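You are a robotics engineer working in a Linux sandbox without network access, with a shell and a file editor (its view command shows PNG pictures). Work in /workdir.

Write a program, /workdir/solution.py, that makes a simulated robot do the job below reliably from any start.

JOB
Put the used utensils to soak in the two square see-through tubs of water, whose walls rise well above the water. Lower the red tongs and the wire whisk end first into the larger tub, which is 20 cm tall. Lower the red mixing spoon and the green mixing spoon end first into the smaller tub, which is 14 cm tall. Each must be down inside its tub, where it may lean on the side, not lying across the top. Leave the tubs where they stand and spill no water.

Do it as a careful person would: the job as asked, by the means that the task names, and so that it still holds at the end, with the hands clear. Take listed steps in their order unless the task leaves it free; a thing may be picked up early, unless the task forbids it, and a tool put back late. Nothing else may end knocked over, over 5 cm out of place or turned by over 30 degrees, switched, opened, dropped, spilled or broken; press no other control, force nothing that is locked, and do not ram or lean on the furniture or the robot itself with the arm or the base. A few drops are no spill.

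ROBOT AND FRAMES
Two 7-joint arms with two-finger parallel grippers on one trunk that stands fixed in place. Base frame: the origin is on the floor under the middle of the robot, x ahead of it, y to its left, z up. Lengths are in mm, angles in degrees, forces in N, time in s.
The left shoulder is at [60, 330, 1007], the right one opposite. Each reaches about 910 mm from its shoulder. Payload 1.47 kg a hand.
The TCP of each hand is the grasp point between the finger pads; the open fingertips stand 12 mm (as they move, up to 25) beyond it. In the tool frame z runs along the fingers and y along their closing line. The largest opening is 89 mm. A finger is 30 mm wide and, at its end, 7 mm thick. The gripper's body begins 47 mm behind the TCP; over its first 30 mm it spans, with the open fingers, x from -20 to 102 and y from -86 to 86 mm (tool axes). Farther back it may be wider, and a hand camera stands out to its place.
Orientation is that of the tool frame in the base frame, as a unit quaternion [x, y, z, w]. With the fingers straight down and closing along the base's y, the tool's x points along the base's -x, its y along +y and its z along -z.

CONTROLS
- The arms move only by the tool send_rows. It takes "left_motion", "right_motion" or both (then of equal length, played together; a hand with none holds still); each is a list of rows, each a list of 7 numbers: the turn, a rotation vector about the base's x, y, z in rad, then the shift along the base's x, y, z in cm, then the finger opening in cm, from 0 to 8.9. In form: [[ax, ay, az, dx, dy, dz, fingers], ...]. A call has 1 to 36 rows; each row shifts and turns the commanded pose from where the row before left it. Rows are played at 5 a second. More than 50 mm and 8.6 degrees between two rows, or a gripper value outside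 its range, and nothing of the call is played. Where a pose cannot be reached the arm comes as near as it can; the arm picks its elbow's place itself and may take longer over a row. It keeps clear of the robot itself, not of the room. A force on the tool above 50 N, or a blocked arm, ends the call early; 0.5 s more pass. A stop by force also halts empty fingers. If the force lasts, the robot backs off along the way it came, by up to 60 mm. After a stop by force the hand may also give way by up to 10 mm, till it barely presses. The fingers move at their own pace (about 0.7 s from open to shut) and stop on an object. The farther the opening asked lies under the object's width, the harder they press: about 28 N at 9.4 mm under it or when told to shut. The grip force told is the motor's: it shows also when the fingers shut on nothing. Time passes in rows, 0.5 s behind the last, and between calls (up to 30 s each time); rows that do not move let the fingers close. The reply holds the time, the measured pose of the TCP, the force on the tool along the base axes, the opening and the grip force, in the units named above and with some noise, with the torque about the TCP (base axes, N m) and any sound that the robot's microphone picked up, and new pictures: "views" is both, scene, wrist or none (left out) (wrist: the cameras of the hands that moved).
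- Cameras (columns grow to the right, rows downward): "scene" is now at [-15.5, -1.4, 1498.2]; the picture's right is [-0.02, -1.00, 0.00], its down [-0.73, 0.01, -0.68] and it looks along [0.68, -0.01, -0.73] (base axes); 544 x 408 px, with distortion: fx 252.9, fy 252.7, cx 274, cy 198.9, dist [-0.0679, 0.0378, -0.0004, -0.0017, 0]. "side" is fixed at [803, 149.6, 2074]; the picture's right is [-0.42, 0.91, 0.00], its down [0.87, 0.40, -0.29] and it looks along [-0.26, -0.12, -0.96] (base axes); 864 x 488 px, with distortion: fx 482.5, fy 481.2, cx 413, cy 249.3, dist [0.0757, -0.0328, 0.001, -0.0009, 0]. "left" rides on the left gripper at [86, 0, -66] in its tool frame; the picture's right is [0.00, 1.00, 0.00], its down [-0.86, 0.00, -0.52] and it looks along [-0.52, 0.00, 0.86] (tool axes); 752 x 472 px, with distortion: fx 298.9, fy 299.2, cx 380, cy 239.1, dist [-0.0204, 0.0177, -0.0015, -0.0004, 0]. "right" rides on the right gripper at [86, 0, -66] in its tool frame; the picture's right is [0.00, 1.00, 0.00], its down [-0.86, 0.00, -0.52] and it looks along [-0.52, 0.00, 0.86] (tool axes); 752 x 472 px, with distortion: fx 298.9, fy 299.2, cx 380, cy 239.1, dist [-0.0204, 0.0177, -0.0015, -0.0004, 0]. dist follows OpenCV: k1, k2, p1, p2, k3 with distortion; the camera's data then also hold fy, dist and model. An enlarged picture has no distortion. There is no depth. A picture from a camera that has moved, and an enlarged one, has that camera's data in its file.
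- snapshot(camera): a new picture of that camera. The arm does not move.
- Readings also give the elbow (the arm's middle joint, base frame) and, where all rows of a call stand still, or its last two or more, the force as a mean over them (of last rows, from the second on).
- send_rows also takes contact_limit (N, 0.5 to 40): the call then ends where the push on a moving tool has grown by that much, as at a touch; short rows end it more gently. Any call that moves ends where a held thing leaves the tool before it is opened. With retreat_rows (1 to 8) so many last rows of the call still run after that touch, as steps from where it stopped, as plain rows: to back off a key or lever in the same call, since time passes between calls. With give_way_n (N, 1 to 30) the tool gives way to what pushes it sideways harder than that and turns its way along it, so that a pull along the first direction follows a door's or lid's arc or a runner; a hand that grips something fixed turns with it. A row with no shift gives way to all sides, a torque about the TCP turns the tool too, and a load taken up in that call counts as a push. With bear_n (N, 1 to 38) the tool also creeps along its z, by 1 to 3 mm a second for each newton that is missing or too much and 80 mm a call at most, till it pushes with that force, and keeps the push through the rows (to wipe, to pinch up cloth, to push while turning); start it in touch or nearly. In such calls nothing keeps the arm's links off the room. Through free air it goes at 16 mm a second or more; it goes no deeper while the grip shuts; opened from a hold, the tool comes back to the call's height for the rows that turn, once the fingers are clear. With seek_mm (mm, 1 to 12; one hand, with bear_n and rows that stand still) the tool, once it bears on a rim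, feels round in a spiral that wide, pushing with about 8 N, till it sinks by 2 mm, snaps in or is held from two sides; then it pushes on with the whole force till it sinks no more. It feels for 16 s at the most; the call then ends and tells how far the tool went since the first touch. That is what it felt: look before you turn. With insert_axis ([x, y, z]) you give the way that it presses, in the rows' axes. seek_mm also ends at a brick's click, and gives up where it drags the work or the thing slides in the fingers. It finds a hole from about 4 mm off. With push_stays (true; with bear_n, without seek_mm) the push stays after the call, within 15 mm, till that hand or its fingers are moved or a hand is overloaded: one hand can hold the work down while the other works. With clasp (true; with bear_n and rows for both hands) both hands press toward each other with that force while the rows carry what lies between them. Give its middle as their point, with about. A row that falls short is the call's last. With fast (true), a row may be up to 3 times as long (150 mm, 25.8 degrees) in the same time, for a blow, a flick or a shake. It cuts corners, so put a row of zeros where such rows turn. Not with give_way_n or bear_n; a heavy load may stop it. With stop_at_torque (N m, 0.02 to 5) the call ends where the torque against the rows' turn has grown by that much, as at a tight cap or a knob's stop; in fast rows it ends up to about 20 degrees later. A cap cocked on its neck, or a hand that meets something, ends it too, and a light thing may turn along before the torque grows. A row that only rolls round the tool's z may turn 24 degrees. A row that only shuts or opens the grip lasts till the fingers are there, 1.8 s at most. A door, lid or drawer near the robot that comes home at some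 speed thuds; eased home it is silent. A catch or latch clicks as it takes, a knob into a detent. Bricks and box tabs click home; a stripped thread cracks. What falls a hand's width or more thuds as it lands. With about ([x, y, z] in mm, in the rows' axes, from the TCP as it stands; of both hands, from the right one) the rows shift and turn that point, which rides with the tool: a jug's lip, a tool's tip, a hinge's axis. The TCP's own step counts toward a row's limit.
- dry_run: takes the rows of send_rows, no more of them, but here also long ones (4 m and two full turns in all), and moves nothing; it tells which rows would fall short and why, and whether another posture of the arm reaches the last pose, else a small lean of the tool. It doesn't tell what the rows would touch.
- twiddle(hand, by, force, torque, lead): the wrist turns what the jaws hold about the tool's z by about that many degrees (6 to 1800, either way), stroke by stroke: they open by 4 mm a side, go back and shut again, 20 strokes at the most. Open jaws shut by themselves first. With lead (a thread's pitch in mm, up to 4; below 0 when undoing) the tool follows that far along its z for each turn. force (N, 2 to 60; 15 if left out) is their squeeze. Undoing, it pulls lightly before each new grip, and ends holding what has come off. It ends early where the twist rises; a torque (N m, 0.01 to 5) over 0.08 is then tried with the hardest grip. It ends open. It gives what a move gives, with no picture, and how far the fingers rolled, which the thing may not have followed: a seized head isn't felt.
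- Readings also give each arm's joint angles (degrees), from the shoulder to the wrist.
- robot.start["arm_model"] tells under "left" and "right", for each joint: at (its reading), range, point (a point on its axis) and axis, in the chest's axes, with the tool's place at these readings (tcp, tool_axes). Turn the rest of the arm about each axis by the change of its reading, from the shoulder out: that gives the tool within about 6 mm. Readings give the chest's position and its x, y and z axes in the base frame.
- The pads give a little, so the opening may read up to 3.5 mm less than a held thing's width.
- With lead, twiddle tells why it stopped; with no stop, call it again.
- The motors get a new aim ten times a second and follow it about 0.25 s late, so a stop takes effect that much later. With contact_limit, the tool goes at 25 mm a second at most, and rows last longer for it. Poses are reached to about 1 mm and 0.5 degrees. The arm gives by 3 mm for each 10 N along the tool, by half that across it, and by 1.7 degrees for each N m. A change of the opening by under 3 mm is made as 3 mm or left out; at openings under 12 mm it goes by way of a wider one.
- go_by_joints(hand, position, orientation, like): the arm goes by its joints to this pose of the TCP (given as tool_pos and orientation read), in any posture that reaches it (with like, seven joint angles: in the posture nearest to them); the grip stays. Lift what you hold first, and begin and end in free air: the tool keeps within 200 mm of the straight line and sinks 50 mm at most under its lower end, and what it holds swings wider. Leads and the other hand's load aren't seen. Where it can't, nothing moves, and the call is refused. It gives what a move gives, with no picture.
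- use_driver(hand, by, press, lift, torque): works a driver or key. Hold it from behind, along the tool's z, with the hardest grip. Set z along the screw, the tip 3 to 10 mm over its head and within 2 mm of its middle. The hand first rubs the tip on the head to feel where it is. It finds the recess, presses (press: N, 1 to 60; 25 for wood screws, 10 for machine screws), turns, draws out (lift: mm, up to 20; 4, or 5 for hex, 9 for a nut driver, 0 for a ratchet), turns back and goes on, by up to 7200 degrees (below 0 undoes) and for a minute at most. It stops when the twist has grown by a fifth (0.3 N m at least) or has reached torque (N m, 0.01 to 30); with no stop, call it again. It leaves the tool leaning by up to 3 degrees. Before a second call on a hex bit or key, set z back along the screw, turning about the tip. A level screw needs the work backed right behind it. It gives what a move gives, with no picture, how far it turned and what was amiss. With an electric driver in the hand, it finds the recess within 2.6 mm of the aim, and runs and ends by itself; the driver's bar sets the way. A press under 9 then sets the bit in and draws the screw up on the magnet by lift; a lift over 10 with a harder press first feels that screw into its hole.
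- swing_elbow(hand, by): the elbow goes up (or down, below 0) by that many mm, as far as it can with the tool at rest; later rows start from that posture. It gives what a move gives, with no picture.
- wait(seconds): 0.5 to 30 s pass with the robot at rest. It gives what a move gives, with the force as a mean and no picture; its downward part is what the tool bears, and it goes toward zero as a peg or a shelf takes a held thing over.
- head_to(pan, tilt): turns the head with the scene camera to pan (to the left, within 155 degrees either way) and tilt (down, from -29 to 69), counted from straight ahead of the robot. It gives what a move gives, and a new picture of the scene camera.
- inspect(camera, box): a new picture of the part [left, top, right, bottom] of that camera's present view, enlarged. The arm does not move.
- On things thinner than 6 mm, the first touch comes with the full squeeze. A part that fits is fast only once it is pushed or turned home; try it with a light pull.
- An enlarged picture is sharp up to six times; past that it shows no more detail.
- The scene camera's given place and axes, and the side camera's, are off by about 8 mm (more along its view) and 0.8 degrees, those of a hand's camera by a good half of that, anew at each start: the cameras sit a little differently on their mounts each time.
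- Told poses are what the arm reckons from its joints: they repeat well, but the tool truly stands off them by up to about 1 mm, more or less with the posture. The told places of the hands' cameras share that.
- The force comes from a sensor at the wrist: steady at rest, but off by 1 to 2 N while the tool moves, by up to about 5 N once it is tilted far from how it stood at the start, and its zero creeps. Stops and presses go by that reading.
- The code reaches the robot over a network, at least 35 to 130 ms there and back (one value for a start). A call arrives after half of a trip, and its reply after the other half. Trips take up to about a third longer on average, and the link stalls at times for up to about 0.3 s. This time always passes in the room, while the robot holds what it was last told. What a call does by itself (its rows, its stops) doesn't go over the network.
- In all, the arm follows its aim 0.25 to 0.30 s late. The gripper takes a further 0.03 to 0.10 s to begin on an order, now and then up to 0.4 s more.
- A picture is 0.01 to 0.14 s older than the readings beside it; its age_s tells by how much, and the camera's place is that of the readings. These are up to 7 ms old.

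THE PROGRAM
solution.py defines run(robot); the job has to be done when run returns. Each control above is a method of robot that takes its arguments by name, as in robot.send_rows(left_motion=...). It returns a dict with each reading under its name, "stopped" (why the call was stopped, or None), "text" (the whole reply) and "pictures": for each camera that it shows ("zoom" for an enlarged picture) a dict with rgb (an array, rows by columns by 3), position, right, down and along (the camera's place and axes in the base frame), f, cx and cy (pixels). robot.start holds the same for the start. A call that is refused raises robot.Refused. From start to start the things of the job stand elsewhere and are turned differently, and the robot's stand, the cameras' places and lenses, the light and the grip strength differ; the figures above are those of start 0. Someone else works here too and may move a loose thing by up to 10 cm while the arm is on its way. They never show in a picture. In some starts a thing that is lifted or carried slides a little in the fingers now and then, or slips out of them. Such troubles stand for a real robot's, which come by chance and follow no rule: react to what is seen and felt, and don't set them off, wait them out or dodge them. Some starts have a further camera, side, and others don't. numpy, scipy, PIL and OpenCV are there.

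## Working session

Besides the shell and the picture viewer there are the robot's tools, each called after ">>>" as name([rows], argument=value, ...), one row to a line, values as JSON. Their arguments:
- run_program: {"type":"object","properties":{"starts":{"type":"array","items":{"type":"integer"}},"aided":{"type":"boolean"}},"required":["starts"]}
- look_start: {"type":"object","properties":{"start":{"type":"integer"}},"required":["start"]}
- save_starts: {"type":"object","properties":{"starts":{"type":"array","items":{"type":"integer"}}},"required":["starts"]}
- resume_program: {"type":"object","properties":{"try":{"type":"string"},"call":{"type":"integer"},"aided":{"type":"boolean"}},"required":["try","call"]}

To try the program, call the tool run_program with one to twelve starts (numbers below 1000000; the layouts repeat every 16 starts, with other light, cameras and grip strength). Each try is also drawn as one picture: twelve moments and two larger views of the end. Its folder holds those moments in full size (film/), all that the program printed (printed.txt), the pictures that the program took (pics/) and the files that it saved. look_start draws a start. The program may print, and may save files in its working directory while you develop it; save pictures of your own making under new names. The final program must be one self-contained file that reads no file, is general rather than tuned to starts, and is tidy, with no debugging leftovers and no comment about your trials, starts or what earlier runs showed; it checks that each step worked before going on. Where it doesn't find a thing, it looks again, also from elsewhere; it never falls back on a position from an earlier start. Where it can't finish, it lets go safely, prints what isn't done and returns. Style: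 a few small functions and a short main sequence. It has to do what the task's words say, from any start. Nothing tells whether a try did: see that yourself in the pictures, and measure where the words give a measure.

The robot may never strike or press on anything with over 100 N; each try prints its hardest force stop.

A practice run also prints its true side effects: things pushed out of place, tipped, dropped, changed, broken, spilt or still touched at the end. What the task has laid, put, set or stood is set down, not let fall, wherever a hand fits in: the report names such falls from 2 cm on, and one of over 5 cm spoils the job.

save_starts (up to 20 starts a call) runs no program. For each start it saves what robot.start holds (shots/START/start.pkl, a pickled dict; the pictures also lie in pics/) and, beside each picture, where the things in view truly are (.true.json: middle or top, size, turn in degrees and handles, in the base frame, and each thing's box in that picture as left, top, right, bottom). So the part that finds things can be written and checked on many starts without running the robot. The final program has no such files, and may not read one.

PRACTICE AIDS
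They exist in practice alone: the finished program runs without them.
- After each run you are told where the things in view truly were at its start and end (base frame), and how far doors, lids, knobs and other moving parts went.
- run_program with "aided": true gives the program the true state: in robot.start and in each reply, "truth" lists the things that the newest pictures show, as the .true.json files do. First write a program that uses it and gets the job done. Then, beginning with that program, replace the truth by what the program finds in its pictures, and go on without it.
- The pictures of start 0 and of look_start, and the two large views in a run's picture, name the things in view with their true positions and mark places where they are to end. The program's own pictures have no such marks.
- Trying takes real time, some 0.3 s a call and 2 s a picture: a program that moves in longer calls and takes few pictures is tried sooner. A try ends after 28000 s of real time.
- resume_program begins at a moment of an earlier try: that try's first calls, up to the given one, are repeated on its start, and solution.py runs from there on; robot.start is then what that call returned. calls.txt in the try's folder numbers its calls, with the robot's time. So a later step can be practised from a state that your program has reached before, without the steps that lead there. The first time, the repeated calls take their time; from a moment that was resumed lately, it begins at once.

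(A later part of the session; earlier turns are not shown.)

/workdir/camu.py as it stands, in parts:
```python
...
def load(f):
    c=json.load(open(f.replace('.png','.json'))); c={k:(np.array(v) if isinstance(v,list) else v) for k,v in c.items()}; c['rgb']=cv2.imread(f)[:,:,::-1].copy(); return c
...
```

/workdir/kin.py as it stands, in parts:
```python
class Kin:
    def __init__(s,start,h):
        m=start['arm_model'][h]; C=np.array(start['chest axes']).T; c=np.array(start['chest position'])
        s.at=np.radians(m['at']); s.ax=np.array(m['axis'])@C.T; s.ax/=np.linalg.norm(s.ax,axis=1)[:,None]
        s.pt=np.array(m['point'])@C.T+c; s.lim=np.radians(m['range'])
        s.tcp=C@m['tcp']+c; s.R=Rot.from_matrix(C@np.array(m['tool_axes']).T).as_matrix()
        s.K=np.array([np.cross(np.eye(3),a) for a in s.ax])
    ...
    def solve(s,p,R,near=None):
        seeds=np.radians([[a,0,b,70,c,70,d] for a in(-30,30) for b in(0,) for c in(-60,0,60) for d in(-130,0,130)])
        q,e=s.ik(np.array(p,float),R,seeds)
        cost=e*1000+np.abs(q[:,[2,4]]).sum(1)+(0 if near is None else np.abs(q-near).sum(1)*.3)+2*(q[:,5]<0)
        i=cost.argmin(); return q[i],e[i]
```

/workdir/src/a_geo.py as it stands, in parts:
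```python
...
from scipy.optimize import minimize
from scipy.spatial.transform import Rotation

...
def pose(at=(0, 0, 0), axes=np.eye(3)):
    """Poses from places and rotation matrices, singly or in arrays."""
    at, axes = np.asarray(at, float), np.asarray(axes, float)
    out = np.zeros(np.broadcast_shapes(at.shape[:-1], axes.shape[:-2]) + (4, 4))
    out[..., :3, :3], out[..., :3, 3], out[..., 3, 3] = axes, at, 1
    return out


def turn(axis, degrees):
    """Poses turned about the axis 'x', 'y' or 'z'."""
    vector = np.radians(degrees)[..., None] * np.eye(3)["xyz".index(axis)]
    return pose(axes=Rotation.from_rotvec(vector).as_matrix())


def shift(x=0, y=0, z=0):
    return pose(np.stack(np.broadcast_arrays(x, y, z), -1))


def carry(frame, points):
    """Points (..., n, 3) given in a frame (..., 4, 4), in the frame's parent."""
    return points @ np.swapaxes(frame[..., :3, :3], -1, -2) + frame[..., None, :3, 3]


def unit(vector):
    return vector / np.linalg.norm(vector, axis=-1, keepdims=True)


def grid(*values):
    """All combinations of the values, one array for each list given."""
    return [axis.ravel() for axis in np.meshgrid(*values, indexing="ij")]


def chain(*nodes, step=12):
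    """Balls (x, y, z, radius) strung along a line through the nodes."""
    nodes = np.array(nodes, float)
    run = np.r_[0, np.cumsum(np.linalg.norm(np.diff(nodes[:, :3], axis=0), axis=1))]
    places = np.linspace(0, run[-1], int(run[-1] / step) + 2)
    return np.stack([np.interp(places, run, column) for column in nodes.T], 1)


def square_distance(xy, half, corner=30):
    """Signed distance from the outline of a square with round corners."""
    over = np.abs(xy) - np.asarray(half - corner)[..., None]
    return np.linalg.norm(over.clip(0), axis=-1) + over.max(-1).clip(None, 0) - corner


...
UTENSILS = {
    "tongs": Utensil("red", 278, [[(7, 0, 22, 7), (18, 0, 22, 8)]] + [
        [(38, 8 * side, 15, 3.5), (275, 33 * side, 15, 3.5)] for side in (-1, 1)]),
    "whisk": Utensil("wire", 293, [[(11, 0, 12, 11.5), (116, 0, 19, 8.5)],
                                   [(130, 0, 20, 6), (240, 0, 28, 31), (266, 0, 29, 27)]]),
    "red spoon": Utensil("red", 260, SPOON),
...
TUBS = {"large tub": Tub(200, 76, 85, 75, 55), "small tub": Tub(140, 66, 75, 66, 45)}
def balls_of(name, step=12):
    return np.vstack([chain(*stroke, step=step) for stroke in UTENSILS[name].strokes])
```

```bash
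cd /workdir; sed -i 's/^from scipy.spatial.transform import Rotation/from scipy.spatial import cKDTree\nfrom scipy.spatial.transform import Rotation/' src/a_geo.py
cat > src/c_arm.py <<'E'
# ---------------------------------------------------------------- the robot's shape

JOINT_LOW = np.radians([-110, -65, -75, 34, -160, -50, -166])
JOINT_HIGH = np.radians([110, 95, 75, 150, 160, 142, 166])
CAMERA = shift(86, 0, -66) @ turn("y", -31.2) @ turn("z", 90)
OPEN, GRIP_OPENING = 89, 52
FINGER_BALLS = 12


def fingertip(opening):
    """How far the fingertips stand beyond the TCP; they swing forward as they close."""
    return np.sqrt(55 ** 2 - (opening / 2 - 9) ** 2) - 30


def hand_balls(opening):
    """Balls that cover the hand in its tool frame, those of the fingers first."""
    tip, half = fingertip(opening), opening / 2
    fingers = [(x, side * (half + r - 2), tip - back, r)
               for side in (-1, 1) for x in (-9, 9) for back, r in ((6, 6), (22, 8), (42, 10))]
    knuckles = [(0, side * y, z, 20) for side in (-1, 1)
                for y, z in ((half + 18, tip - 64), (38 + 0.33 * opening, -72), (48, -92))]
    body = [(0, y, z, r) for y in (-18, 18) for z, r in ((-70, 24), (-95, 38), (-130, 42))]
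    camera = [(86, y, -66, 22) for y in (-12, 12)] + [(70, 0, -95, 16), (52, 0, -120, 16)]
    return np.array(fingers + knuckles + body + camera + [(0, 0, -175, 52), (0, 0, -225, 55)], float)


def placed(frame, balls):
    """Balls given in a frame, in the frame's parent."""
    centres = carry(frame, balls[..., :3])
    return np.concatenate([centres, np.broadcast_to(balls[..., 3:], centres.shape[:-1] + (1,))], -1)


class Kinematics:
    """Forward and inverse kinematics of one arm, for many postures at once."""

    def __init__(self, start, side):
        model = start["arm_model"][side]
        chest = pose(start["chest position"], np.transpose(start["chest axes"]))
        self.zero = np.radians(model["at"])
        self.axes = unit(np.array(model["axis"]) @ chest[:3, :3].T)
        self.points = carry(chest, np.array(model["point"]))
        self.tool = chest @ pose(model["tcp"], Rotation.from_matrix(np.transpose(model["tool_axes"])).as_matrix())
        self.shoulder = self.points[0]

    def forward(self, joints):
        """Tool poses, and a point on each joint's axis and its direction."""
        frame, points, axes = np.tile(np.eye(4), (len(joints), 1, 1)), [], []
        for point, axis, angle in zip(self.points, self.axes, (joints - self.zero).T):
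            points.append(frame[:, :3, :3] @ point + frame[:, :3, 3])
            axes.append(frame[:, :3, :3] @ axis)
            swing = Rotation.from_rotvec(angle[:, None] * axis).as_matrix()
            frame = frame @ pose(point - swing @ point, swing)
        return frame @ self.tool, np.stack(points, 1), np.stack(axes, 1)

    def inverse(self, goals, near=None):
        """Joint angles for tool poses, and whether they reach them. From near, they change least."""
        if near is None:
            away = goals[:, :3, 3] - 150 * goals[:, :3, 2] - self.shoulder
            joints = np.tile(np.radians([0, 5, 0, 80, 0, 70, 0]), (len(goals), 1))
            joints[:, 0] = np.arctan2(away[:, 1], away[:, 0]) * self.axes[0, 2]
        else:
            joints = np.broadcast_to(near, (len(goals), 7)).copy()
        middle, half = (JOINT_HIGH + JOINT_LOW) / 2, (JOINT_HIGH - JOINT_LOW) / 2
        for left in range(45 if near is None else 14, -1, -1):
            tool, points, axes = self.forward(joints)
            twist = Rotation.from_matrix(goals[:, :3, :3] @ tool[:, :3, :3].swapaxes(1, 2)).as_rotvec()
            miss = np.c_[(goals - tool)[:, :3, 3] / 300, twist][..., None]
            jacobian = np.dstack([np.cross(axes, tool[:, None, :3, 3] - points) / 300, axes]).swapaxes(1, 2)
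            ease = -0.25 * ((joints - middle) / half) ** 9 - 0.05 * joints * np.eye(7)[2]
            ease = ease[..., None] * (near is None and left > 6)
            square = jacobian @ jacobian.swapaxes(1, 2) + 1e-3 * np.eye(6)
            step = (jacobian.swapaxes(1, 2) @ np.linalg.solve(square, miss - jacobian @ ease) + ease)[..., 0]
            joints = joints + step / (np.abs(step).max(1, keepdims=True) / 0.4).clip(1)
            if near is None and left > 25:
                joints[:, 6] = (joints[:, 6] + np.pi) % (2 * np.pi) - np.pi
                joints[:, :6] = joints[:, :6].clip(JOINT_LOW[:6], JOINT_HIGH[:6])
            else:
                joints = joints.clip(JOINT_LOW, JOINT_HIGH)
        return joints, np.linalg.norm(miss[..., 0], axis=1) < 0.004

    def links(self, joints):
        """Tool poses, and balls that cover the upper arm, the forearm and the wrist."""
        tool, points, axes = self.forward(joints)
        shoulder, elbow, wrist = points[:, 1], points[:, 3], points[:, 4]
        heel = wrist + axes[:, 4] * ((elbow - wrist) * axes[:, 4]).sum(1, keepdims=True)
        centres = [(shoulder + elbow) / 2, elbow] + [heel + (wrist - heel) * part for part in np.linspace(0, 1, 6)]
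        radii = np.broadcast_to([[90], [100], [90], [80], [65], [62], [65], [72]], (len(joints), 8, 1))
        return tool, np.dstack([np.stack(centres, 1), radii])


def strain(joints):
    """A cost that grows as joints near their ends."""
    return (((2 * joints - JOINT_HIGH - JOINT_LOW) / (JOINT_HIGH - JOINT_LOW)) ** 12).sum(-1)


# ---------------------------------------------------------------- the room

class World:
    """What is known of the table and the things on it."""

    def __init__(self, table):
        self.table = table
        self.poses = {}
        self.clutter = np.empty((0, 4))
        self.robot = chain((-20, 0, 750, 80), (-20, 0, 1560, 90), step=60)

    def room(self, balls, but=None):
        """The free room around each ball, with one utensil left out; the table does not count."""
        others = np.vstack([self.robot, self.clutter] + [
            placed(frame, balls_of(name) + (0, 0, 0, 5)) for name, frame in self.poses.items()
            if name in UTENSILS and name != but])
        reach, nearest = cKDTree(others[:, :3]).query(balls[..., :3], k=2)
        room = (reach - others[nearest, 3]).min(-1)
        for name in TUBS.keys() & self.poses.keys():
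            tub, local = TUBS[name], carry(np.linalg.inv(self.poses[name]), balls[..., :3])
            wall = square_distance(local[..., :2], np.interp(local[..., 2], (0, tub.height), (tub.foot, tub.rim)) - 2)
            room = np.minimum(room, np.hypot(wall, (local[..., 2] - tub.height).clip(0)) - 2)
        return room - balls[..., 3]

    def hand_room(self, tools, opening, but=None):
        """The least free room around the hand at each tool pose; the fingers may touch the table."""
        balls = placed(tools, hand_balls(opening))
        height = (balls[..., 2] - balls[..., 3] - self.table)[..., FINGER_BALLS:]
        return np.minimum(self.room(balls, but).min(-1), height.min(-1))

    def link_room(self, links):
        height = links[:, 1:, 2] - links[:, 1:, 3] - self.table
        return np.minimum(self.room(links).min(-1), height.min(-1))


E
cat > src/d_plan.py <<'E'
# ---------------------------------------------------------------- planning

HOVER = 130
RANDOM = np.random.default_rng(0)


def cramped(room, wish, least):
    """A cost for having less room than wished for; endless under the least that will do."""
    return np.where(room < least, np.inf, ((wish - room).clip(0) / (wish - least)) ** 2)


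def grasps(name):
    """Tool poses in the utensil's frame that pinch its handle just over the table, and their costs."""
    flat = "spoon" in name
    along, tilt, flip, roll = grid(np.arange(25, 110, 12) + 16 * (name == "tongs"), np.arange(-40, 51, 5), (0, 180),
                                   {"whisk": np.arange(-30, 31, 10), "tongs": (-12, -6, 0, 6, 12)}.get(name, (-5, 0, 5)))
    handle = chain(*UTENSILS[name].strokes[-1 if name == "tongs" else 0])
    height = np.interp(along, handle[:, 0], handle[:, 2])
    tools = shift(along, 0, height) @ turn("x", roll) @ turn("y", 180 - tilt) @ turn("z", flip)
    corners = np.stack(grid((-15, 15), (-22, 22), (fingertip(20),)), 1)
    back = (carry(tools, corners)[..., 2].min(1) - 1) / tools[:, 2, 2]
    cost = (tilt / (30 if flat else 50)) ** 2 + (roll / (6 if flat else 12 if name == "tongs" else 25)) ** 2
    return tools @ shift(z=-back), cost + 0.3 * (flip > 0)


def column(arm, world, tools, rise):
    """Joint angles a rise above the tool poses, and the cost of going straight down from there."""
    low, reached = arm.inverse(tools)
    high, reached_high = arm.inverse(shift(z=rise) @ tools, low)
    room = np.minimum(*(world.link_room(arm.links(joints)[1]) for joints in (low, high)))
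    cost = np.maximum(strain(low), strain(high)) + cramped(room, 40, 10)
    return high, np.where(reached & reached_high, cost, np.inf)


def pick_costs(arm, world, name, tools):
    """Joint angles over the grasping tool poses, and the costs of picking there."""
    room = np.min([world.hand_room(shift(z=rise) @ tools, GRIP_OPENING, name) for rise in (0, 40, 85, HOVER)], 0)
    joints, cost = np.zeros((len(tools), 7)), cramped(room, 25, 7)
    free = np.isfinite(cost)
    if free.any():
        joints[free], reach_cost = column(arm, world, tools[free], HOVER)
        cost[free] += reach_cost
    return joints, cost


def stands(world, name, tub_name, first):
    """Poses of a utensil standing on the tub's floor and nearly leaning on its rim, and their costs.

    The first utensil in a tub is kept to one side, to leave room for the second.
    """
    tub, balls = TUBS[tub_name], balls_of(name)
    x, y, side, roll = grid(*[np.linspace(-1, 1, 7) * (tub.foot - 34)] * 2, np.radians(np.arange(0, 360, 45)),
                            np.arange(0, 360, 22.5))
    way = np.c_[np.cos(side), np.sin(side)]
    rim = way * (tub.rim - 26) / np.abs(way).max(1, keepdims=True) ** 0.75
    down = unit(np.c_[x - rim[:, 0], y - rim[:, 1], np.full(len(x), 10 - tub.height)])
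    lean = np.degrees(np.arccos(-down[:, 2]))
    run = unit(down[:, :2] + 1e-9)
    across = np.c_[-run[:, 1], run[:, 0], 0 * x]
    frames = pose(np.c_[x, y, 0 * x], np.dstack([down, across, np.cross(down, across)])) @ turn("x", roll)
    frames = frames @ shift(-balls[-1, 0], 0, -balls[-1, 2]) @ shift(z=0)
    frames = frames[(lean > 12) & (lean < 36) & ((run * way).sum(1) < -0.6)]
    local = placed(frames, balls)
    floor = shift(z=4 - (local[..., 2] - local[..., 3]).min(1))
    local, frames = placed(floor, local), world.poses[tub_name] @ floor @ frames
    room = np.min([world.room(placed(shift(z=rise) @ frames, balls), name).min(1) for rise in (0, 50, 100, 150)], 0)
    cost = cramped(room, 14, 4 if first else -6)
    if first:
        spots = np.stack(grid((-1, 0, 1), (-1, 0, 1)), 1) * (tub.foot - 38)
        gaps = np.linalg.norm(local[:, None, :, :2] - spots[:, None], axis=3) - local[:, None, :, 3]
        cost += cramped(gaps.min(2).max(1), 55, 10)
    return frames[np.isfinite(cost)], cost[np.isfinite(cost)]


def release_costs(arm, world, name, tub_name, tools, costs, tries=250):
    """Joint angles over the releasing tool poses, and the costs with those of hand and arm added."""
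    room = np.min([world.hand_room(shift(z=rise) @ tools, GRIP_OPENING, name) for rise in (0, 50)], 0)
    costs = costs + cramped(room, 28, 10) + 0.5 * (1 + tools[:, 2, 2]) ** 4
    tried = np.argsort(costs + RANDOM.uniform(0, 1, len(costs)))[:tries]
    joints, total = np.zeros((len(tools), 7)), np.full(len(tools), np.inf)
    joints[tried], reach_cost = column(arm, world, tools[tried], TUBS[tub_name].height + 30)
    total[tried] = costs[tried] + reach_cost
    return joints, total


def plan_grasp(arm, world, name, tub_name, first):
    """The cheapest grasp that also lets the utensil be stood in its tub: cost, grasp, joint angles."""
    holds, costs = grasps(name)
    joints, pick_cost = pick_costs(arm, world, name, world.poses[name] @ holds)
    costs = costs + pick_cost
    frames, stand_cost = stands(world, name, tub_name, first)
    if not np.isfinite(costs).any() or not len(frames):
        return np.inf, None, None
    odds = [np.exp(c.min() - c) for c in (costs, stand_cost)]
    hold, stand = (RANDOM.choice(len(p), 6000, p=p / p.sum()) for p in odds)
    ends, total = release_costs(arm, world, name, tub_name, frames[stand] @ holds[hold],
                                costs[hold] + stand_cost[stand], tries=1200)
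    total += 0.15 * np.abs(ends - joints[hold]).max(1)
    best = total.argmin()
    DEBUG.update(stand=frames[stand[best]], end=ends[best], n=np.isfinite(total).sum())
    return total[best], holds[hold[best]], joints[hold[best]]


E
cat > t3.py <<'E'
import json,pickle,time,sys
DEBUG={}
exec(''.join(open(f'src/{n}.py').read() for n in('a_geo','b_vis','c_arm','d_plan')))
np.set_printoptions(suppress=True,precision=0,linewidth=200)
L=json.load(open('layouts.json'))
st=pickle.load(open('shots/0/start.pkl','rb'))
def tpose(l,name):
    k=name.split()[0]; x,y,a=l[k]; M=shift(x,y,860)@turn('z',a)
    if name in TUBS: return M
    if name=='tongs': return M@shift(-147,-13,0)
    return M@shift(-UTENSILS[name].length/2)
def describe(G):
    z=G[:3,2]; c=G[:3,3]+z*20
    return 's%3.0f t%3.0f roll%3.0f %s'%(c[0],np.degrees(np.arcsin(z[0])),np.degrees(np.arctan2(z[1],-z[2])),'back ' if G[0,0]<0 else 'front')
K={h:Kinematics(st,h) for h in('left','right')}
if __name__=='__main__':
  for s in range(16):
    l=L[str(s)]; w=World(860); w.poses={n:tpose(l,n) for n in [*UTENSILS,*TUBS]}
    for i,name in enumerate(UTENSILS):
        t0=time.time(); h='left' if i<2 else 'right'; tub=list(TUBS)[i//2]
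        c,G,q=plan_grasp(K[h],w,name,tub,i%2==0)
        if not np.isfinite(c): print(s,name,'NONE'); w.poses.pop(name); continue
        F=DEBUG['stand']; T=F@G; loc=np.linalg.inv(w.poses[tub])@F
        print(s,name[:5],'%.1f'%c,describe(G),np.degrees(q),'-> lean %.0f pitch %.0f'%(np.degrees(np.arccos(-F[2,0])),np.degrees(np.arcsin(-T[2,2]))),np.degrees(DEBUG['end']),DEBUG['n'],'%.1fs'%(time.time()-t0))
        w.poses[name]=F
E
python3 t3.py
```

```text
0 tongs 0.6 s 42 t 25 roll  0 back  [-23.  23.  -1.  79.  21.  92.  56.] -> lean 18 pitch 41 [ 37.   4.   4.  71. -36.  71.  39.] 84 1.7s
0 whisk 2.0 s 36 t 10 roll 30 back  [-10.  44.  -2.  55.  24.  58.  60.] -> lean 24 pitch 34 [ 42.   7.  10.  67. -59. 102.  82.] 101 1.4s
0 red s 1.3 s 61 t 15 roll  0 front [  1. -10.  -0. 124.   2.  51.  -7.] -> lean 14 pitch 1 [-11.  29.   5.  73.  92.  64.  78.] 137 1.2s
0 green 1.2 s 49 t -5 roll  0 back  [-27. -14.   9. 122.  -0.  76. 150.] -> lean 14 pitch 5 [ 25.  42. -15.  62.  -3.  -8.   3.] 31 1.1s
1 tongs NONE
1 whisk 1.1 s 25 t  5 roll 20 back  [-37.  44.   1.  47.  20.  85.  22.] -> lean 25 pitch 15 [ 9. 30.  7. 55. 24. 22. -5.] 25 1.4s
1 red s 1.6 s 61 t-10 roll  0 back  [ -21.   31.   44.   74.  -17.   93. -157.] -> lean 24 pitch 14 [   2.   22.   -1.   73.   70.  121. -106.] 163 1.0s
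1 green 1.1 s 25 t  5 roll  0 back  [   4.  -11.   -5.  121.   -3.   65. -157.] -> lean 31 pitch 16 [ 15.  -4.  -5. 105.  79.  50. -62.] 310 1.1s
2 tongs 1.0 s 42 t  5 roll  0 back  [-1. 44.  0. 44.  0. 97.  5.] -> lean 16 pitch 11 [ 40. -12.  13. 102. -77.  90.  76.] 30 1.6s
2 whisk 3.7 s 26 t-15 roll-20 back  [-11.  47.  -1.  45. -19.  71.  -3.] -> lean 14 pitch -14 [  56.    8.    5.   94. -101.  113.   82.] 3 1.4s
2 red s 0.3 s 25 t  5 roll  0 back  [11. 39.  0. 53.  1. 93. 17.] -> lean 21 pitch 26 [ 29.  18.   2.  77. -33.  25.  36.] 318 1.2s
2 green 1.0 s 25 t  0 roll  0 front [  5. -19.   0. 128.   0.  71.  17.] -> lean 14 pitch 13 [22. 25.  1. 67. 76. 65. 88.] 90 1.1s
3 tongs 1.5 s101 t 30 roll -6 back  [ -17.   30.   37.   85.  -29.   42. -149.] -> lean 14 pitch 43 [ 15.  20.  -3.  52.  49. 103. -72.] 128 1.6s
3 whisk 0.8 s 26 t 20 roll  0 back  [-29.  33.  -1.  64.  20.  88.  75.] -> lean 27 pitch 47 [ 26.   6.   3.  65. -18.  69.  25.] 195 1.4s
3 red s 1.2 s 37 t  5 roll  0 front [  5.  -8.   0. 118.  -0.  64.   5.] -> lean 18 pitch -2 [-11.  31.   7.  67.  97.  48.  93.] 147 1.2s
3 green 1.1 s 37 t  0 roll  0 back  [ -4.  43.   0.  46.  -0.  90. -34.] -> lean 30 pitch 11 [   3.   35.    4.   59.   76.   47. -113.] 37 1.1s
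4 tongs NONE
4 whisk 0.7 s 25 t  5 roll  0 front [-17.   8.  -0. 101.   0.  67.  -5.] -> lean 25 pitch 28 [  29.   -4.    0.   87.  -48.   52. -113.] 326 1.4s
4 red s 0.4 s 61 t  5 roll  0 back  [ 27.   3.   0. 104.  -3.  76. -41.] -> lean 18 pitch 21 [  7.  24.  -0.  68.  68.  66. -76.] 350 1.1s
4 green 0.4 s 73 t  5 roll  0 back  [  1.  22. -13.  81.   9.  74. 138.] -> lean 18 pitch 23 [ 24.   7.   4.  93. -69.  55.  86.] 534 1.1s
5 tongs 3.7 s 41 t-15 roll 12 back  [ 1. 40.  0. 56. 13. 70. -3.] -> lean 14 pitch -17 [ -5.  17.  -3.  85. 112.  79. -92.] 16 1.4s
5 whisk 0.7 s 38 t  5 roll  0 back  [-26.  23.  -1.  78.   5.  80.  71.] -> lean 21 pitch 24 [ 25.  16.   3.  68. -44.  43.  40.] 152 1.6s
5 red s 1.1 s 25 t -5 roll  0 front [ 13. -20.  -0. 128.   1.  77.  13.] -> lean 30 pitch 25 [ 37.  15.   0.  76. -65.  80. -93.] 485 1.4s
5 green 1.6 s 73 t  5 roll -5 back  [-5. 41. -2. 52.  7. 83. 81.] -> lean 16 pitch 19 [ 42.  12.   6.  85. -69. 106. 111.] 627 1.1s
6 tongs 0.8 s 42 t 25 roll  0 back  [ 46.  24.   0.  77. -20.  94. -52.] -> lean 18 pitch 30 [ 29.  -2.   5.  88.  -8.  34. -10.] 212 1.5s
6 whisk 1.4 s 49 t 10 roll-20 back  [  7.  43.   3.  52. -15.  67. -77.] -> lean 12 pitch 14 [ 39.   7. -19.  91.  -5.   7.  20.] 53 1.4s
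6 red s 0.9 s 37 t -5 roll  0 front [  5.  -9.  -0. 117.   0.  77.   5.] -> lean 21 pitch 15 [   5.   34.    4.   59.  -66.   28. -104.] 198 1.2s
6 green 0.5 s 61 t  5 roll  0 back  [-11.  31.  -0.  65.   0.  89.   1.] -> lean 31 pitch 36 [  9.  35.  -2.  52.  29.  45. -36.] 547 1.0s
7 tongs 3.1 s 40 t-10 roll  6 back  [ 5. 44.  0. 47.  4. 78.  9.] -> lean 20 pitch -11 [ 27. -25. -19. 124. 108.  46. -96.] 2 1.5s
7 whisk 1.0 s 24 t 25 roll 10 back  [  -5.   -3.    8.  118.  -24.   47. -145.] -> lean 12 pitch 31 [ 34. -13. -10.  91.  39.  59. -62.] 243 1.4s
7 red s 0.8 s 25 t  0 roll  0 front [  8. -15.   0. 124.   0.  71.   7.] -> lean 15 pitch 14 [ 1. 28.  4. 61. 74. 99. 83.] 253 1.2s
7 green 0.7 s 25 t  0 roll  0 back  [ 12.  35. -31.  65.  17.  85. 151.] -> lean 18 pitch 17 [ 15. -10.  13. 109. -73.  45.  93.] 598 1.0s
8 tongs 1.4 s 42 t 10 roll  6 front [ -0.  -5.   1. 117.  -6.  58.  -3.] -> lean 12 pitch 8 [-16.  29.   5.  53.  79.  90. 110.] 54 1.6s
8 whisk 4.8 s 26 t-25 roll-10 back  [-11.  43.  -0.  55. -14.  59.  11.] -> lean 12 pitch -35 [  44.   10.    4.  102. -125.   99.  102.] 4 1.5s
8 red s 0.9 s 24 t 10 roll  0 front [ 15.  -0.   1. 111.  -4.  59.  21.] -> lean 14 pitch 24 [ 26.  12.  -3.  82.  54.  38. 118.] 528 1.2s
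8 green 0.5 s 26 t-10 roll  0 back  [  2.  44.   0.  48.   2.  78. -15.] -> lean 32 pitch 22 [ 26.   8.   1.  90. -64.  35.  73.] 329 1.1s
9 tongs 1.3 s 42 t 10 roll  6 back  [  25.  -13.   -5.  124.  -11.   62. -155.] -> lean 14 pitch 24 [ 26.   3.  -5.  84.  51.  44. -61.] 346 1.5s
9 whisk 1.1 s 25 t 25 roll  0 front [  2.  -7.  -6. 125.   9.  38. -20.] -> lean 14 pitch 15 [ -7.  17.   1.  62.  75.  92. 111.] 304 1.4s
9 red s 0.9 s 37 t  5 roll -5 back  [-2. 42. -2. 49.  7. 84. 85.] -> lean 32 pitch 37 [ 14. -10.   6. 105. -42.  48.  61.] 644 1.2s
9 green 0.7 s 72 t 20 roll  0 back  [-18.  -9.  -3. 123.  16.  51. 132.] -> lean 14 pitch 30 [ 26.  -6.   6. 105. -56.  47.  61.] 413 1.2s
10 tongs NONE
10 whisk 0.7 s 38 t 20 roll  0 back  [ -21.   -5.    9.  120.  -10.   47. -151.] -> lean 18 pitch 38 [ 25.   5. -10.  65.  56. 104. -76.] 351 1.5s
10 red s 0.8 s 24 t 15 roll  0 back  [ -3.  34.   0.  60.   1. 101.   3.] -> lean 33 pitch 45 [ 26.  11.   2.  74. -39.  71.  44.] 516 1.0s
10 green 1.2 s 25 t -5 roll  0 front [-20. -12.   0. 120.  -1.  76. -16.] -> lean 16 pitch 6 [ 31.  -9.   0. 112. -87.  75. -67.] 463 1.1s
11 tongs NONE
11 whisk 0.3 s 25 t  5 roll  0 back  [ -2.   8.   1. 100.  -5.  72. -95.] -> lean 22 pitch 25 [ 25.  -6.  -7.  90.  48.  48. -47.] 308 1.4s
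11 red s 0.9 s 25 t -5 roll  0 front [ 17. -17.  -0. 125.   2.  77.  20.] -> lean 28 pitch 23 [14.  7. -1. 89. 66. 58. 99.] 558 1.0s
11 green 0.6 s 37 t  5 roll  0 back  [ -8.   6.  -0. 100.   1.  78.  12.] -> lean 31 pitch 33 [ 44.  19.   2.  65. -57. 117. 114.] 643 1.1s
12 tongs 2.1 s 40 t 25 roll 12 back  [  15.  -15.    0.  132.  -24.   44. -153.] -> lean 14 pitch 22 [ 19.   7.  -4.  79.  52.  43. -72.] 20 1.5s
12 whisk 1.1 s 37 t -5 roll 10 back  [-13.  45.   1.  45.   8.  83.  11.] -> lean 16 pitch 11 [ 26.  31. -20.  60.   0.  12.  13.] 13 1.4s
12 red s 0.5 s 61 t -5 roll  0 back  [ 8. 21.  0. 83.  0. 71. -1.] -> lean 14 pitch 8 [ 29.  53. -38.  47.   6.   5.  30.] 218 1.2s
12 green 0.5 s 25 t  5 roll  0 back  [ -1.   9. -11.  99.   5.  68. 142.] -> lean 32 pitch 26 [ 22.  39.  -3.  44. -52.  61.  89.] 414 1.1s
13 tongs 1.0 s 41 t  0 roll  0 back  [-1. 33. -0. 63.  0. 84.  7.] -> lean 12 pitch 9 [ 19.  16.   4.  73. -79.  53.  91.] 28 1.8s
13 whisk 0.7 s 25 t  0 roll 10 back  [-43.  36.  -0.  60.   8.  78.  37.] -> lean 18 pitch 17 [ 10.  21.  -2.  59.  64.  60. -71.] 68 1.6s
13 red s 0.4 s 49 t 10 roll  0 back  [ 17.   0.  -2. 110.  10.  67. 107.] -> lean 18 pitch 26 [ 25.  11.   1.  86. -52.  35.  69.] 584 1.2s
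13 green 3.0 s 74 t-20 roll -5 back  [ 1. 46. -0. 48.  4. 66.  4.] -> lean 31 pitch 11 [ 69.  21. -44. 104.  16. -17.   3.] 24 1.2s
14 tongs 2.2 s 41 t  0 roll -6 back  [-50. -28.  38. 129.  23.  76. 163.] -> lean 14 pitch 11 [ 35.  24.   4.  59. -83. 117.  96.] 20 1.7s
14 whisk 0.3 s 26 t 10 roll  0 back  [-44.  28.  -1.  70.  10.  86.  66.] -> lean 19 pitch 27 [ 26.  10.   4.  69. -51.  62.  51.] 146 1.6s
14 red s 0.7 s 25 t -5 roll  0 front [ 19.  -7.  -0. 116.   2.  76.  18.] -> lean 32 pitch 27 [14. 23.  1. 64. 63. 93. 92.] 569 1.3s
14 green 0.7 s 61 t -5 roll  0 back  [ 6. 46.  0. 44. -1. 86.  9.] -> lean 24 pitch 19 [ 18.  15.  -2.  84.  74.  60. -89.] 117 1.3s
15 tongs 1.2 s 42 t 25 roll  0 back  [  18.  -17.   -1.  134.  -18.   43. -140.] -> lean 17 pitch 24 [  4.   8.  -4.  75.  57.  59. -47.] 345 1.6s
15 whisk 0.8 s 37 t  0 roll  0 back  [-20.  30.   1.  67.  -0.  82. -49.] -> lean 20 pitch 20 [  8.  24.  -4.  52.  73.  99. -79.] 139 1.6s
15 red s 1.2 s 61 t 15 roll  0 front [ 10.  -7.   1. 121.  -3.  52.  13.] -> lean 15 pitch 14 [17. 13.  7. 90. 77. 11. 83.] 218 1.3s
15 green 1.2 s 25 t  5 roll  0 back  [ -9.   1.  -5. 109.   4.  67. 137.] -> lean 31 pitch 4 [ 51.  37. -48.  82.  39. -13.  21.] 92 1.1s
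```

```bash
cd /workdir && ls -la . src runs | head -100 && wc -l src/*.py && cat src/a_geo.py src/b_vis.py
```

```text
.:
total 88
drwxr-xr-x  8 agent agent 4096 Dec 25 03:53 .
drwxr-xr-x 22 root  root  4096 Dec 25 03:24 ..
-rw-r--r--  1 agent agent 2966 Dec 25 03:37 base.py
-rw-r--r--  1 agent agent 1181 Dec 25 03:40 camu.py
-rw-r--r--  1 agent agent 1259 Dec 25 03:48 data.py
-rw-r--r--  1 agent agent 1955 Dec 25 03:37 kin.py
-rw-r--r--  1 agent agent 3145 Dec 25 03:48 layouts.json
-rw-r--r--  1 agent agent 4921 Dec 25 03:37 lib.py
-rw-r--r--  1 agent agent  781 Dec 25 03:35 mont.py
drwxr-xr-x  2 agent agent 4096 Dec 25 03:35 my
drwxr-xr-x  2 agent agent 4096 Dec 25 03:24 pics
drwxr-xr-x 20 agent agent 4096 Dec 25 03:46 runs
drwxr-xr-x 18 agent agent 4096 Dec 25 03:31 shots
-rw-r--r--  1 agent agent 6710 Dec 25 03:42 solution.py
drwxr-xr-x  2 agent agent 4096 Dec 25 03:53 src
drwxr-xr-x  3 agent agent 4096 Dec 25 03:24 start0
-rw-r--r--  1 agent agent  751 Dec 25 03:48 t1.py
-rw-r--r--  1 agent agent 1223 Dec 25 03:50 t2.py
-rw-r--r--  1 agent agent 1384 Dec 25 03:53 t3.py
-rw-r--r--  1 agent agent  672 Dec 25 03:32 tr.py

runs:
total 80
drwxr-xr-x 20 agent agent 4096 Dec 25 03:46 .
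drwxr-xr-x  8 agent agent 4096 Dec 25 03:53 ..
drwxr-xr-x  4 agent agent 4096 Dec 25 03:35 002_start0
drwxr-xr-x  4 agent agent 4096 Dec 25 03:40 003_start0
drwxr-xr-x  4 agent agent 4096 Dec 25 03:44 004_start16
drwxr-xr-x  4 agent agent 4096 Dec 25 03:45 004_start17
drwxr-xr-x  4 agent agent 4096 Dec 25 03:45 004_start18
drwxr-xr-x  4 agent agent 4096 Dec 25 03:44 004_start19
drwxr-xr-x  4 agent agent 4096 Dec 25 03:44 004_start20
drwxr-xr-x  4 agent agent 4096 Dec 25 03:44 004_start21
drwxr-xr-x  4 agent agent 4096 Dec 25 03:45 004_start22
drwxr-xr-x  4 agent agent 4096 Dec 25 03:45 004_start23
drwxr-xr-x  4 agent agent 4096 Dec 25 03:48 005_start24
drwxr-xr-x  4 agent agent 4096 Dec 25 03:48 005_start25
drwxr-xr-x  4 agent agent 4096 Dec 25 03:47 005_start26
drwxr-xr-x  4 agent agent 4096 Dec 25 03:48 005_start27
drwxr-xr-x  4 agent agent 4096 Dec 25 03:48 005_start28
drwxr-xr-x  4 agent agent 4096 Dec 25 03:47 005_start29
drwxr-xr-x  4 agent agent 4096 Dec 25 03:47 005_start30
drwxr-xr-x  4 agent agent 4096 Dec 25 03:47 005_start31

src:
total 36
drwxr-xr-x 2 agent agent 4096 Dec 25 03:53 .
drwxr-xr-x 8 agent agent 4096 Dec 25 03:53 ..
-rw-r--r-- 1 agent agent 3255 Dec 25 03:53 a_geo.py
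-rw-r--r-- 1 agent agent 5185 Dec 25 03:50 b_vis.py
-rw-r--r-- 1 agent agent 6927 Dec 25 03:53 c_arm.py
-rw-r--r-- 1 agent agent 5573 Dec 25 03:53 d_plan.py
   88 src/a_geo.py
  110 src/b_vis.py
  130 src/c_arm.py
  103 src/d_plan.py
  431 total
"""Stand four utensils, working end down, in two tubs of water.

Poses are 4x4 matrices in the base frame, lengths are in mm. A utensil's frame lies under the
end of its handle with x toward the working end; a tub's frame lies under its middle.
"""
from collections import namedtuple

import cv2
import numpy as np
from scipy.optimize import minimize
from scipy.spatial import cKDTree
from scipy.spatial.transform import Rotation


class Trouble(Exception):
    """A step did not work."""


# ---------------------------------------------------------------- geometry

def pose(at=(0, 0, 0), axes=np.eye(3)):
    """Poses from places and rotation matrices, singly or in arrays."""
    at, axes = np.asarray(at, float), np.asarray(axes, float)
    out = np.zeros(np.broadcast_shapes(at.shape[:-1], axes.shape[:-2]) + (4, 4))
    out[..., :3, :3], out[..., :3, 3], out[..., 3, 3] = axes, at, 1
    return out


def turn(axis, degrees):
    """Poses turned about the axis 'x', 'y' or 'z'."""
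    vector = np.radians(degrees)[..., None] * np.eye(3)["xyz".index(axis)]
    return pose(axes=Rotation.from_rotvec(vector).as_matrix())


def shift(x=0, y=0, z=0):
    return pose(np.stack(np.broadcast_arrays(x, y, z), -1))


def carry(frame, points):
    """Points (..., n, 3) given in a frame (..., 4, 4), in the frame's parent."""
    return points @ np.swapaxes(frame[..., :3, :3], -1, -2) + frame[..., None, :3, 3]


def unit(vector):
    return vector / np.linalg.norm(vector, axis=-1, keepdims=True)


def grid(*values):
    """All combinations of the values, one array for each list given."""
    return [axis.ravel() for axis in np.meshgrid(*values, indexing="ij")]


def chain(*nodes, step=12):
    """Balls (x, y, z, radius) strung along a line through the nodes."""
    nodes = np.array(nodes, float)
    run = np.r_[0, np.cumsum(np.linalg.norm(np.diff(nodes[:, :3], axis=0), axis=1))]
    places = np.linspace(0, run[-1], int(run[-1] / step) + 2)
    return np.stack([np.interp(places, run, column) for column in nodes.T], 1)


def square_distance(xy, half, corner=30):
    """Signed distance from the outline of a square with round corners."""
    over = np.abs(xy) - np.asarray(half - corner)[..., None]
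    return np.linalg.norm(over.clip(0), axis=-1) + over.max(-1).clip(None, 0) - corner


# ---------------------------------------------------------------- the things

Utensil = namedtuple("Utensil", "cue length strokes")
Tub = namedtuple("Tub", "height foot rim water level")

SPOON = [[(9, 0, 4, 11.5), (130, 0, 14, 6.5), (184, 0, 11, 5.5)],
         [(198, 0, 11, 16), (220, 0, 11, 26), (243, 0, 11, 17)]]
UTENSILS = {
    "tongs": Utensil("red", 278, [[(7, 0, 22, 7), (18, 0, 22, 8)]] + [
        [(38, 8 * side, 15, 3.5), (275, 33 * side, 15, 3.5)] for side in (-1, 1)]),
    "whisk": Utensil("wire", 293, [[(11, 0, 12, 11.5), (116, 0, 19, 8.5)],
                                   [(130, 0, 20, 6), (240, 0, 28, 31), (266, 0, 29, 27)]]),
    "red spoon": Utensil("red", 260, SPOON),
    "green spoon": Utensil("green", 260, SPOON),
}
TUBS = {"large tub": Tub(200, 76, 85, 75, 55), "small tub": Tub(140, 66, 75, 66, 45)}


def balls_of(name, step=12):
    return np.vstack([chain(*stroke, step=step) for stroke in UTENSILS[name].strokes])


# ---------------------------------------------------------------- seeing

def project(picture, points):
    """Pixel coordinates of points in the base frame."""
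    seen = (points - picture["position"]) @ np.array([picture[k] for k in ("right", "down", "along")]).T
    x, y = np.moveaxis((seen[..., :2] / seen[..., 2:].clip(1)).clip(-3, 3), -1, 0)
    k1, k2, p1, p2, _ = picture.get("dist", np.zeros(5))
    r2 = x * x + y * y
    radial = 1 + k1 * r2 + k2 * r2 * r2
    u = x * radial + 2 * p1 * x * y + p2 * (r2 + 2 * x * x)
    v = y * radial + 2 * p2 * x * y + p1 * (r2 + 2 * y * y)
    return u * picture["f"] + picture["cx"], v * picture.get("fy", picture["f"]) + picture["cy"]


def blur(image, sigma):
    return cv2.GaussianBlur(image, (0, 0), sigma)


def ramp(value, low, high):
    return np.clip((value - low) / (high - low), 0, 1)


def cues(picture):
    """Maps from 0 to 1 of what looks red, green, like wire and like water."""
    if "cues" not in picture:
        rgb = picture["rgb"].astype(np.float32)
        r, g, b = np.moveaxis(np.log(blur(rgb, 0.7) + 8), -1, 0)
        middle = np.s_[len(r) // 6:len(r) * 3 // 5, r.shape[1] // 4:r.shape[1] * 3 // 4]
        red, green, blue = (tint - np.median(tint[middle])
                            for tint in (r - np.maximum(g, b), g - np.maximum(r, b), (g + b) / 2 - r))
        red, green = ramp(red, 0.45, 0.9), ramp(green, 0.25, 0.55)
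        grey = np.log(rgb.mean(2) + 15)
        fine = blur(np.abs(blur(grey, 0.7) - blur(grey, 2)), 1)
        coloured = cv2.dilate(np.maximum(red, green), np.ones((7, 7), np.uint8))
        glare = cv2.dilate(ramp(rgb.max(2), 225, 245), np.ones((7, 7), np.uint8))
        picture["cues"] = {
            "red": red, "green": green,
            "wire": ramp(fine - np.median(fine[middle]), 0.012, 0.045) * (1 - coloured),
            "water": ramp(blur(blue, 1), 0.03, 0.085) * (1 - np.maximum(coloured, glare))}
    return picture["cues"]


def outline_distance(name, xy):
    """Signed distance from a thing's outline as seen from above, and its height there."""
    if name in TUBS:
        return square_distance(xy, TUBS[name].water, 26), np.full(len(xy), TUBS[name].level)
    balls = balls_of(name, step=3)
    gaps = np.linalg.norm(xy[:, None] - balls[:, :2], axis=2) - balls[:, 3]
    return gaps.min(1), balls[gaps.argmin(1), 2]


def template(name, spacing, band):
    """Points on and around a thing, with weights that average to 1 on it and to -1 around it."""
    xy = np.stack(grid(np.arange(-110, 320, spacing), np.arange(-110, 110, spacing)), 1) + spacing / 2
    gap, height = outline_distance(name, xy)
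    inside, around = (gap < 0) & (gap > -2 * band), (gap > 1.5) & (gap < 1.5 + band)
    weights = inside / inside.sum() - around / around.sum()
    return np.c_[xy, height][weights != 0], weights[weights != 0]


def sample(image, picture, points):
    u, v = (np.atleast_2d(c).astype(np.float32) for c in project(picture, points))
    return cv2.remap(image, u, v, cv2.INTER_LINEAR)


def cue_of(name, picture):
    return cues(picture)["water" if name in TUBS else UTENSILS[name].cue]


def search(name, picture, table, cell=4, avoid=()):
    """The best (x, y, yaw) for a thing in a picture taken from above, not near places to avoid."""
    points, weights = template(name, 2, 14)
    middle = np.r_[points[:, :2].mean(0), 0]
    span = np.arange(-600, 601, cell)
    x, y = np.meshgrid(picture["position"][0] + span, picture["position"][1] + span, indexing="ij")
    view = sample(cue_of(name, picture), picture, np.dstack([x, y, 0 * x + table + points[:, 2].mean()]))
    barred = sum(np.hypot(x - place[0], y - place[1]) < 130 for place in avoid)
    best = (-np.inf,)
    for yaw in np.arange(0, 90 if name in TUBS else 360, 4):
        cells = np.rint(carry(turn("z", yaw), points - middle)[:, :2] / cell).astype(int) + 180 // cell
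        kernel = np.zeros((360 // cell + 1,) * 2, np.float32)
        np.add.at(kernel, tuple(cells.T), weights)
        scores = cv2.filter2D(view, -1, kernel, borderType=cv2.BORDER_CONSTANT) - barred
        i = scores.argmax()
        origin = carry(turn("z", yaw), -middle[None])[0, :2] + (x.flat[i], y.flat[i])
        best = max(best, (scores.flat[i], *origin, yaw))
    return np.array(best[1:])


def polish(score, start, steps):
    """The values near the start where the score is highest, and that score."""
    simplex = start + np.vstack([np.zeros(len(steps)), np.diag(steps)])
    fit = minimize(lambda values: -score(values), start, method="Nelder-Mead",
                   options={"initial_simplex": simplex, "xatol": 0.1, "fatol": 1e-4})
    return fit.x, -fit.fun


def locate(name, picture, table, avoid=()):
    """The pose of a thing on the table, and how well it matches the picture, from 0 to 1."""
    image = cue_of(name, picture)
    points, weights = template(name, 2, 8)

    def frame(values):
        return shift(values[0], values[1], table) @ turn("z", values[2])

    values, score = polish(lambda v: sample(image, picture, carry(frame(v), points))[0] @ weights,
                           search(name, picture, table, avoid=avoid), [4, 4, 2])
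    return frame(values), score
```

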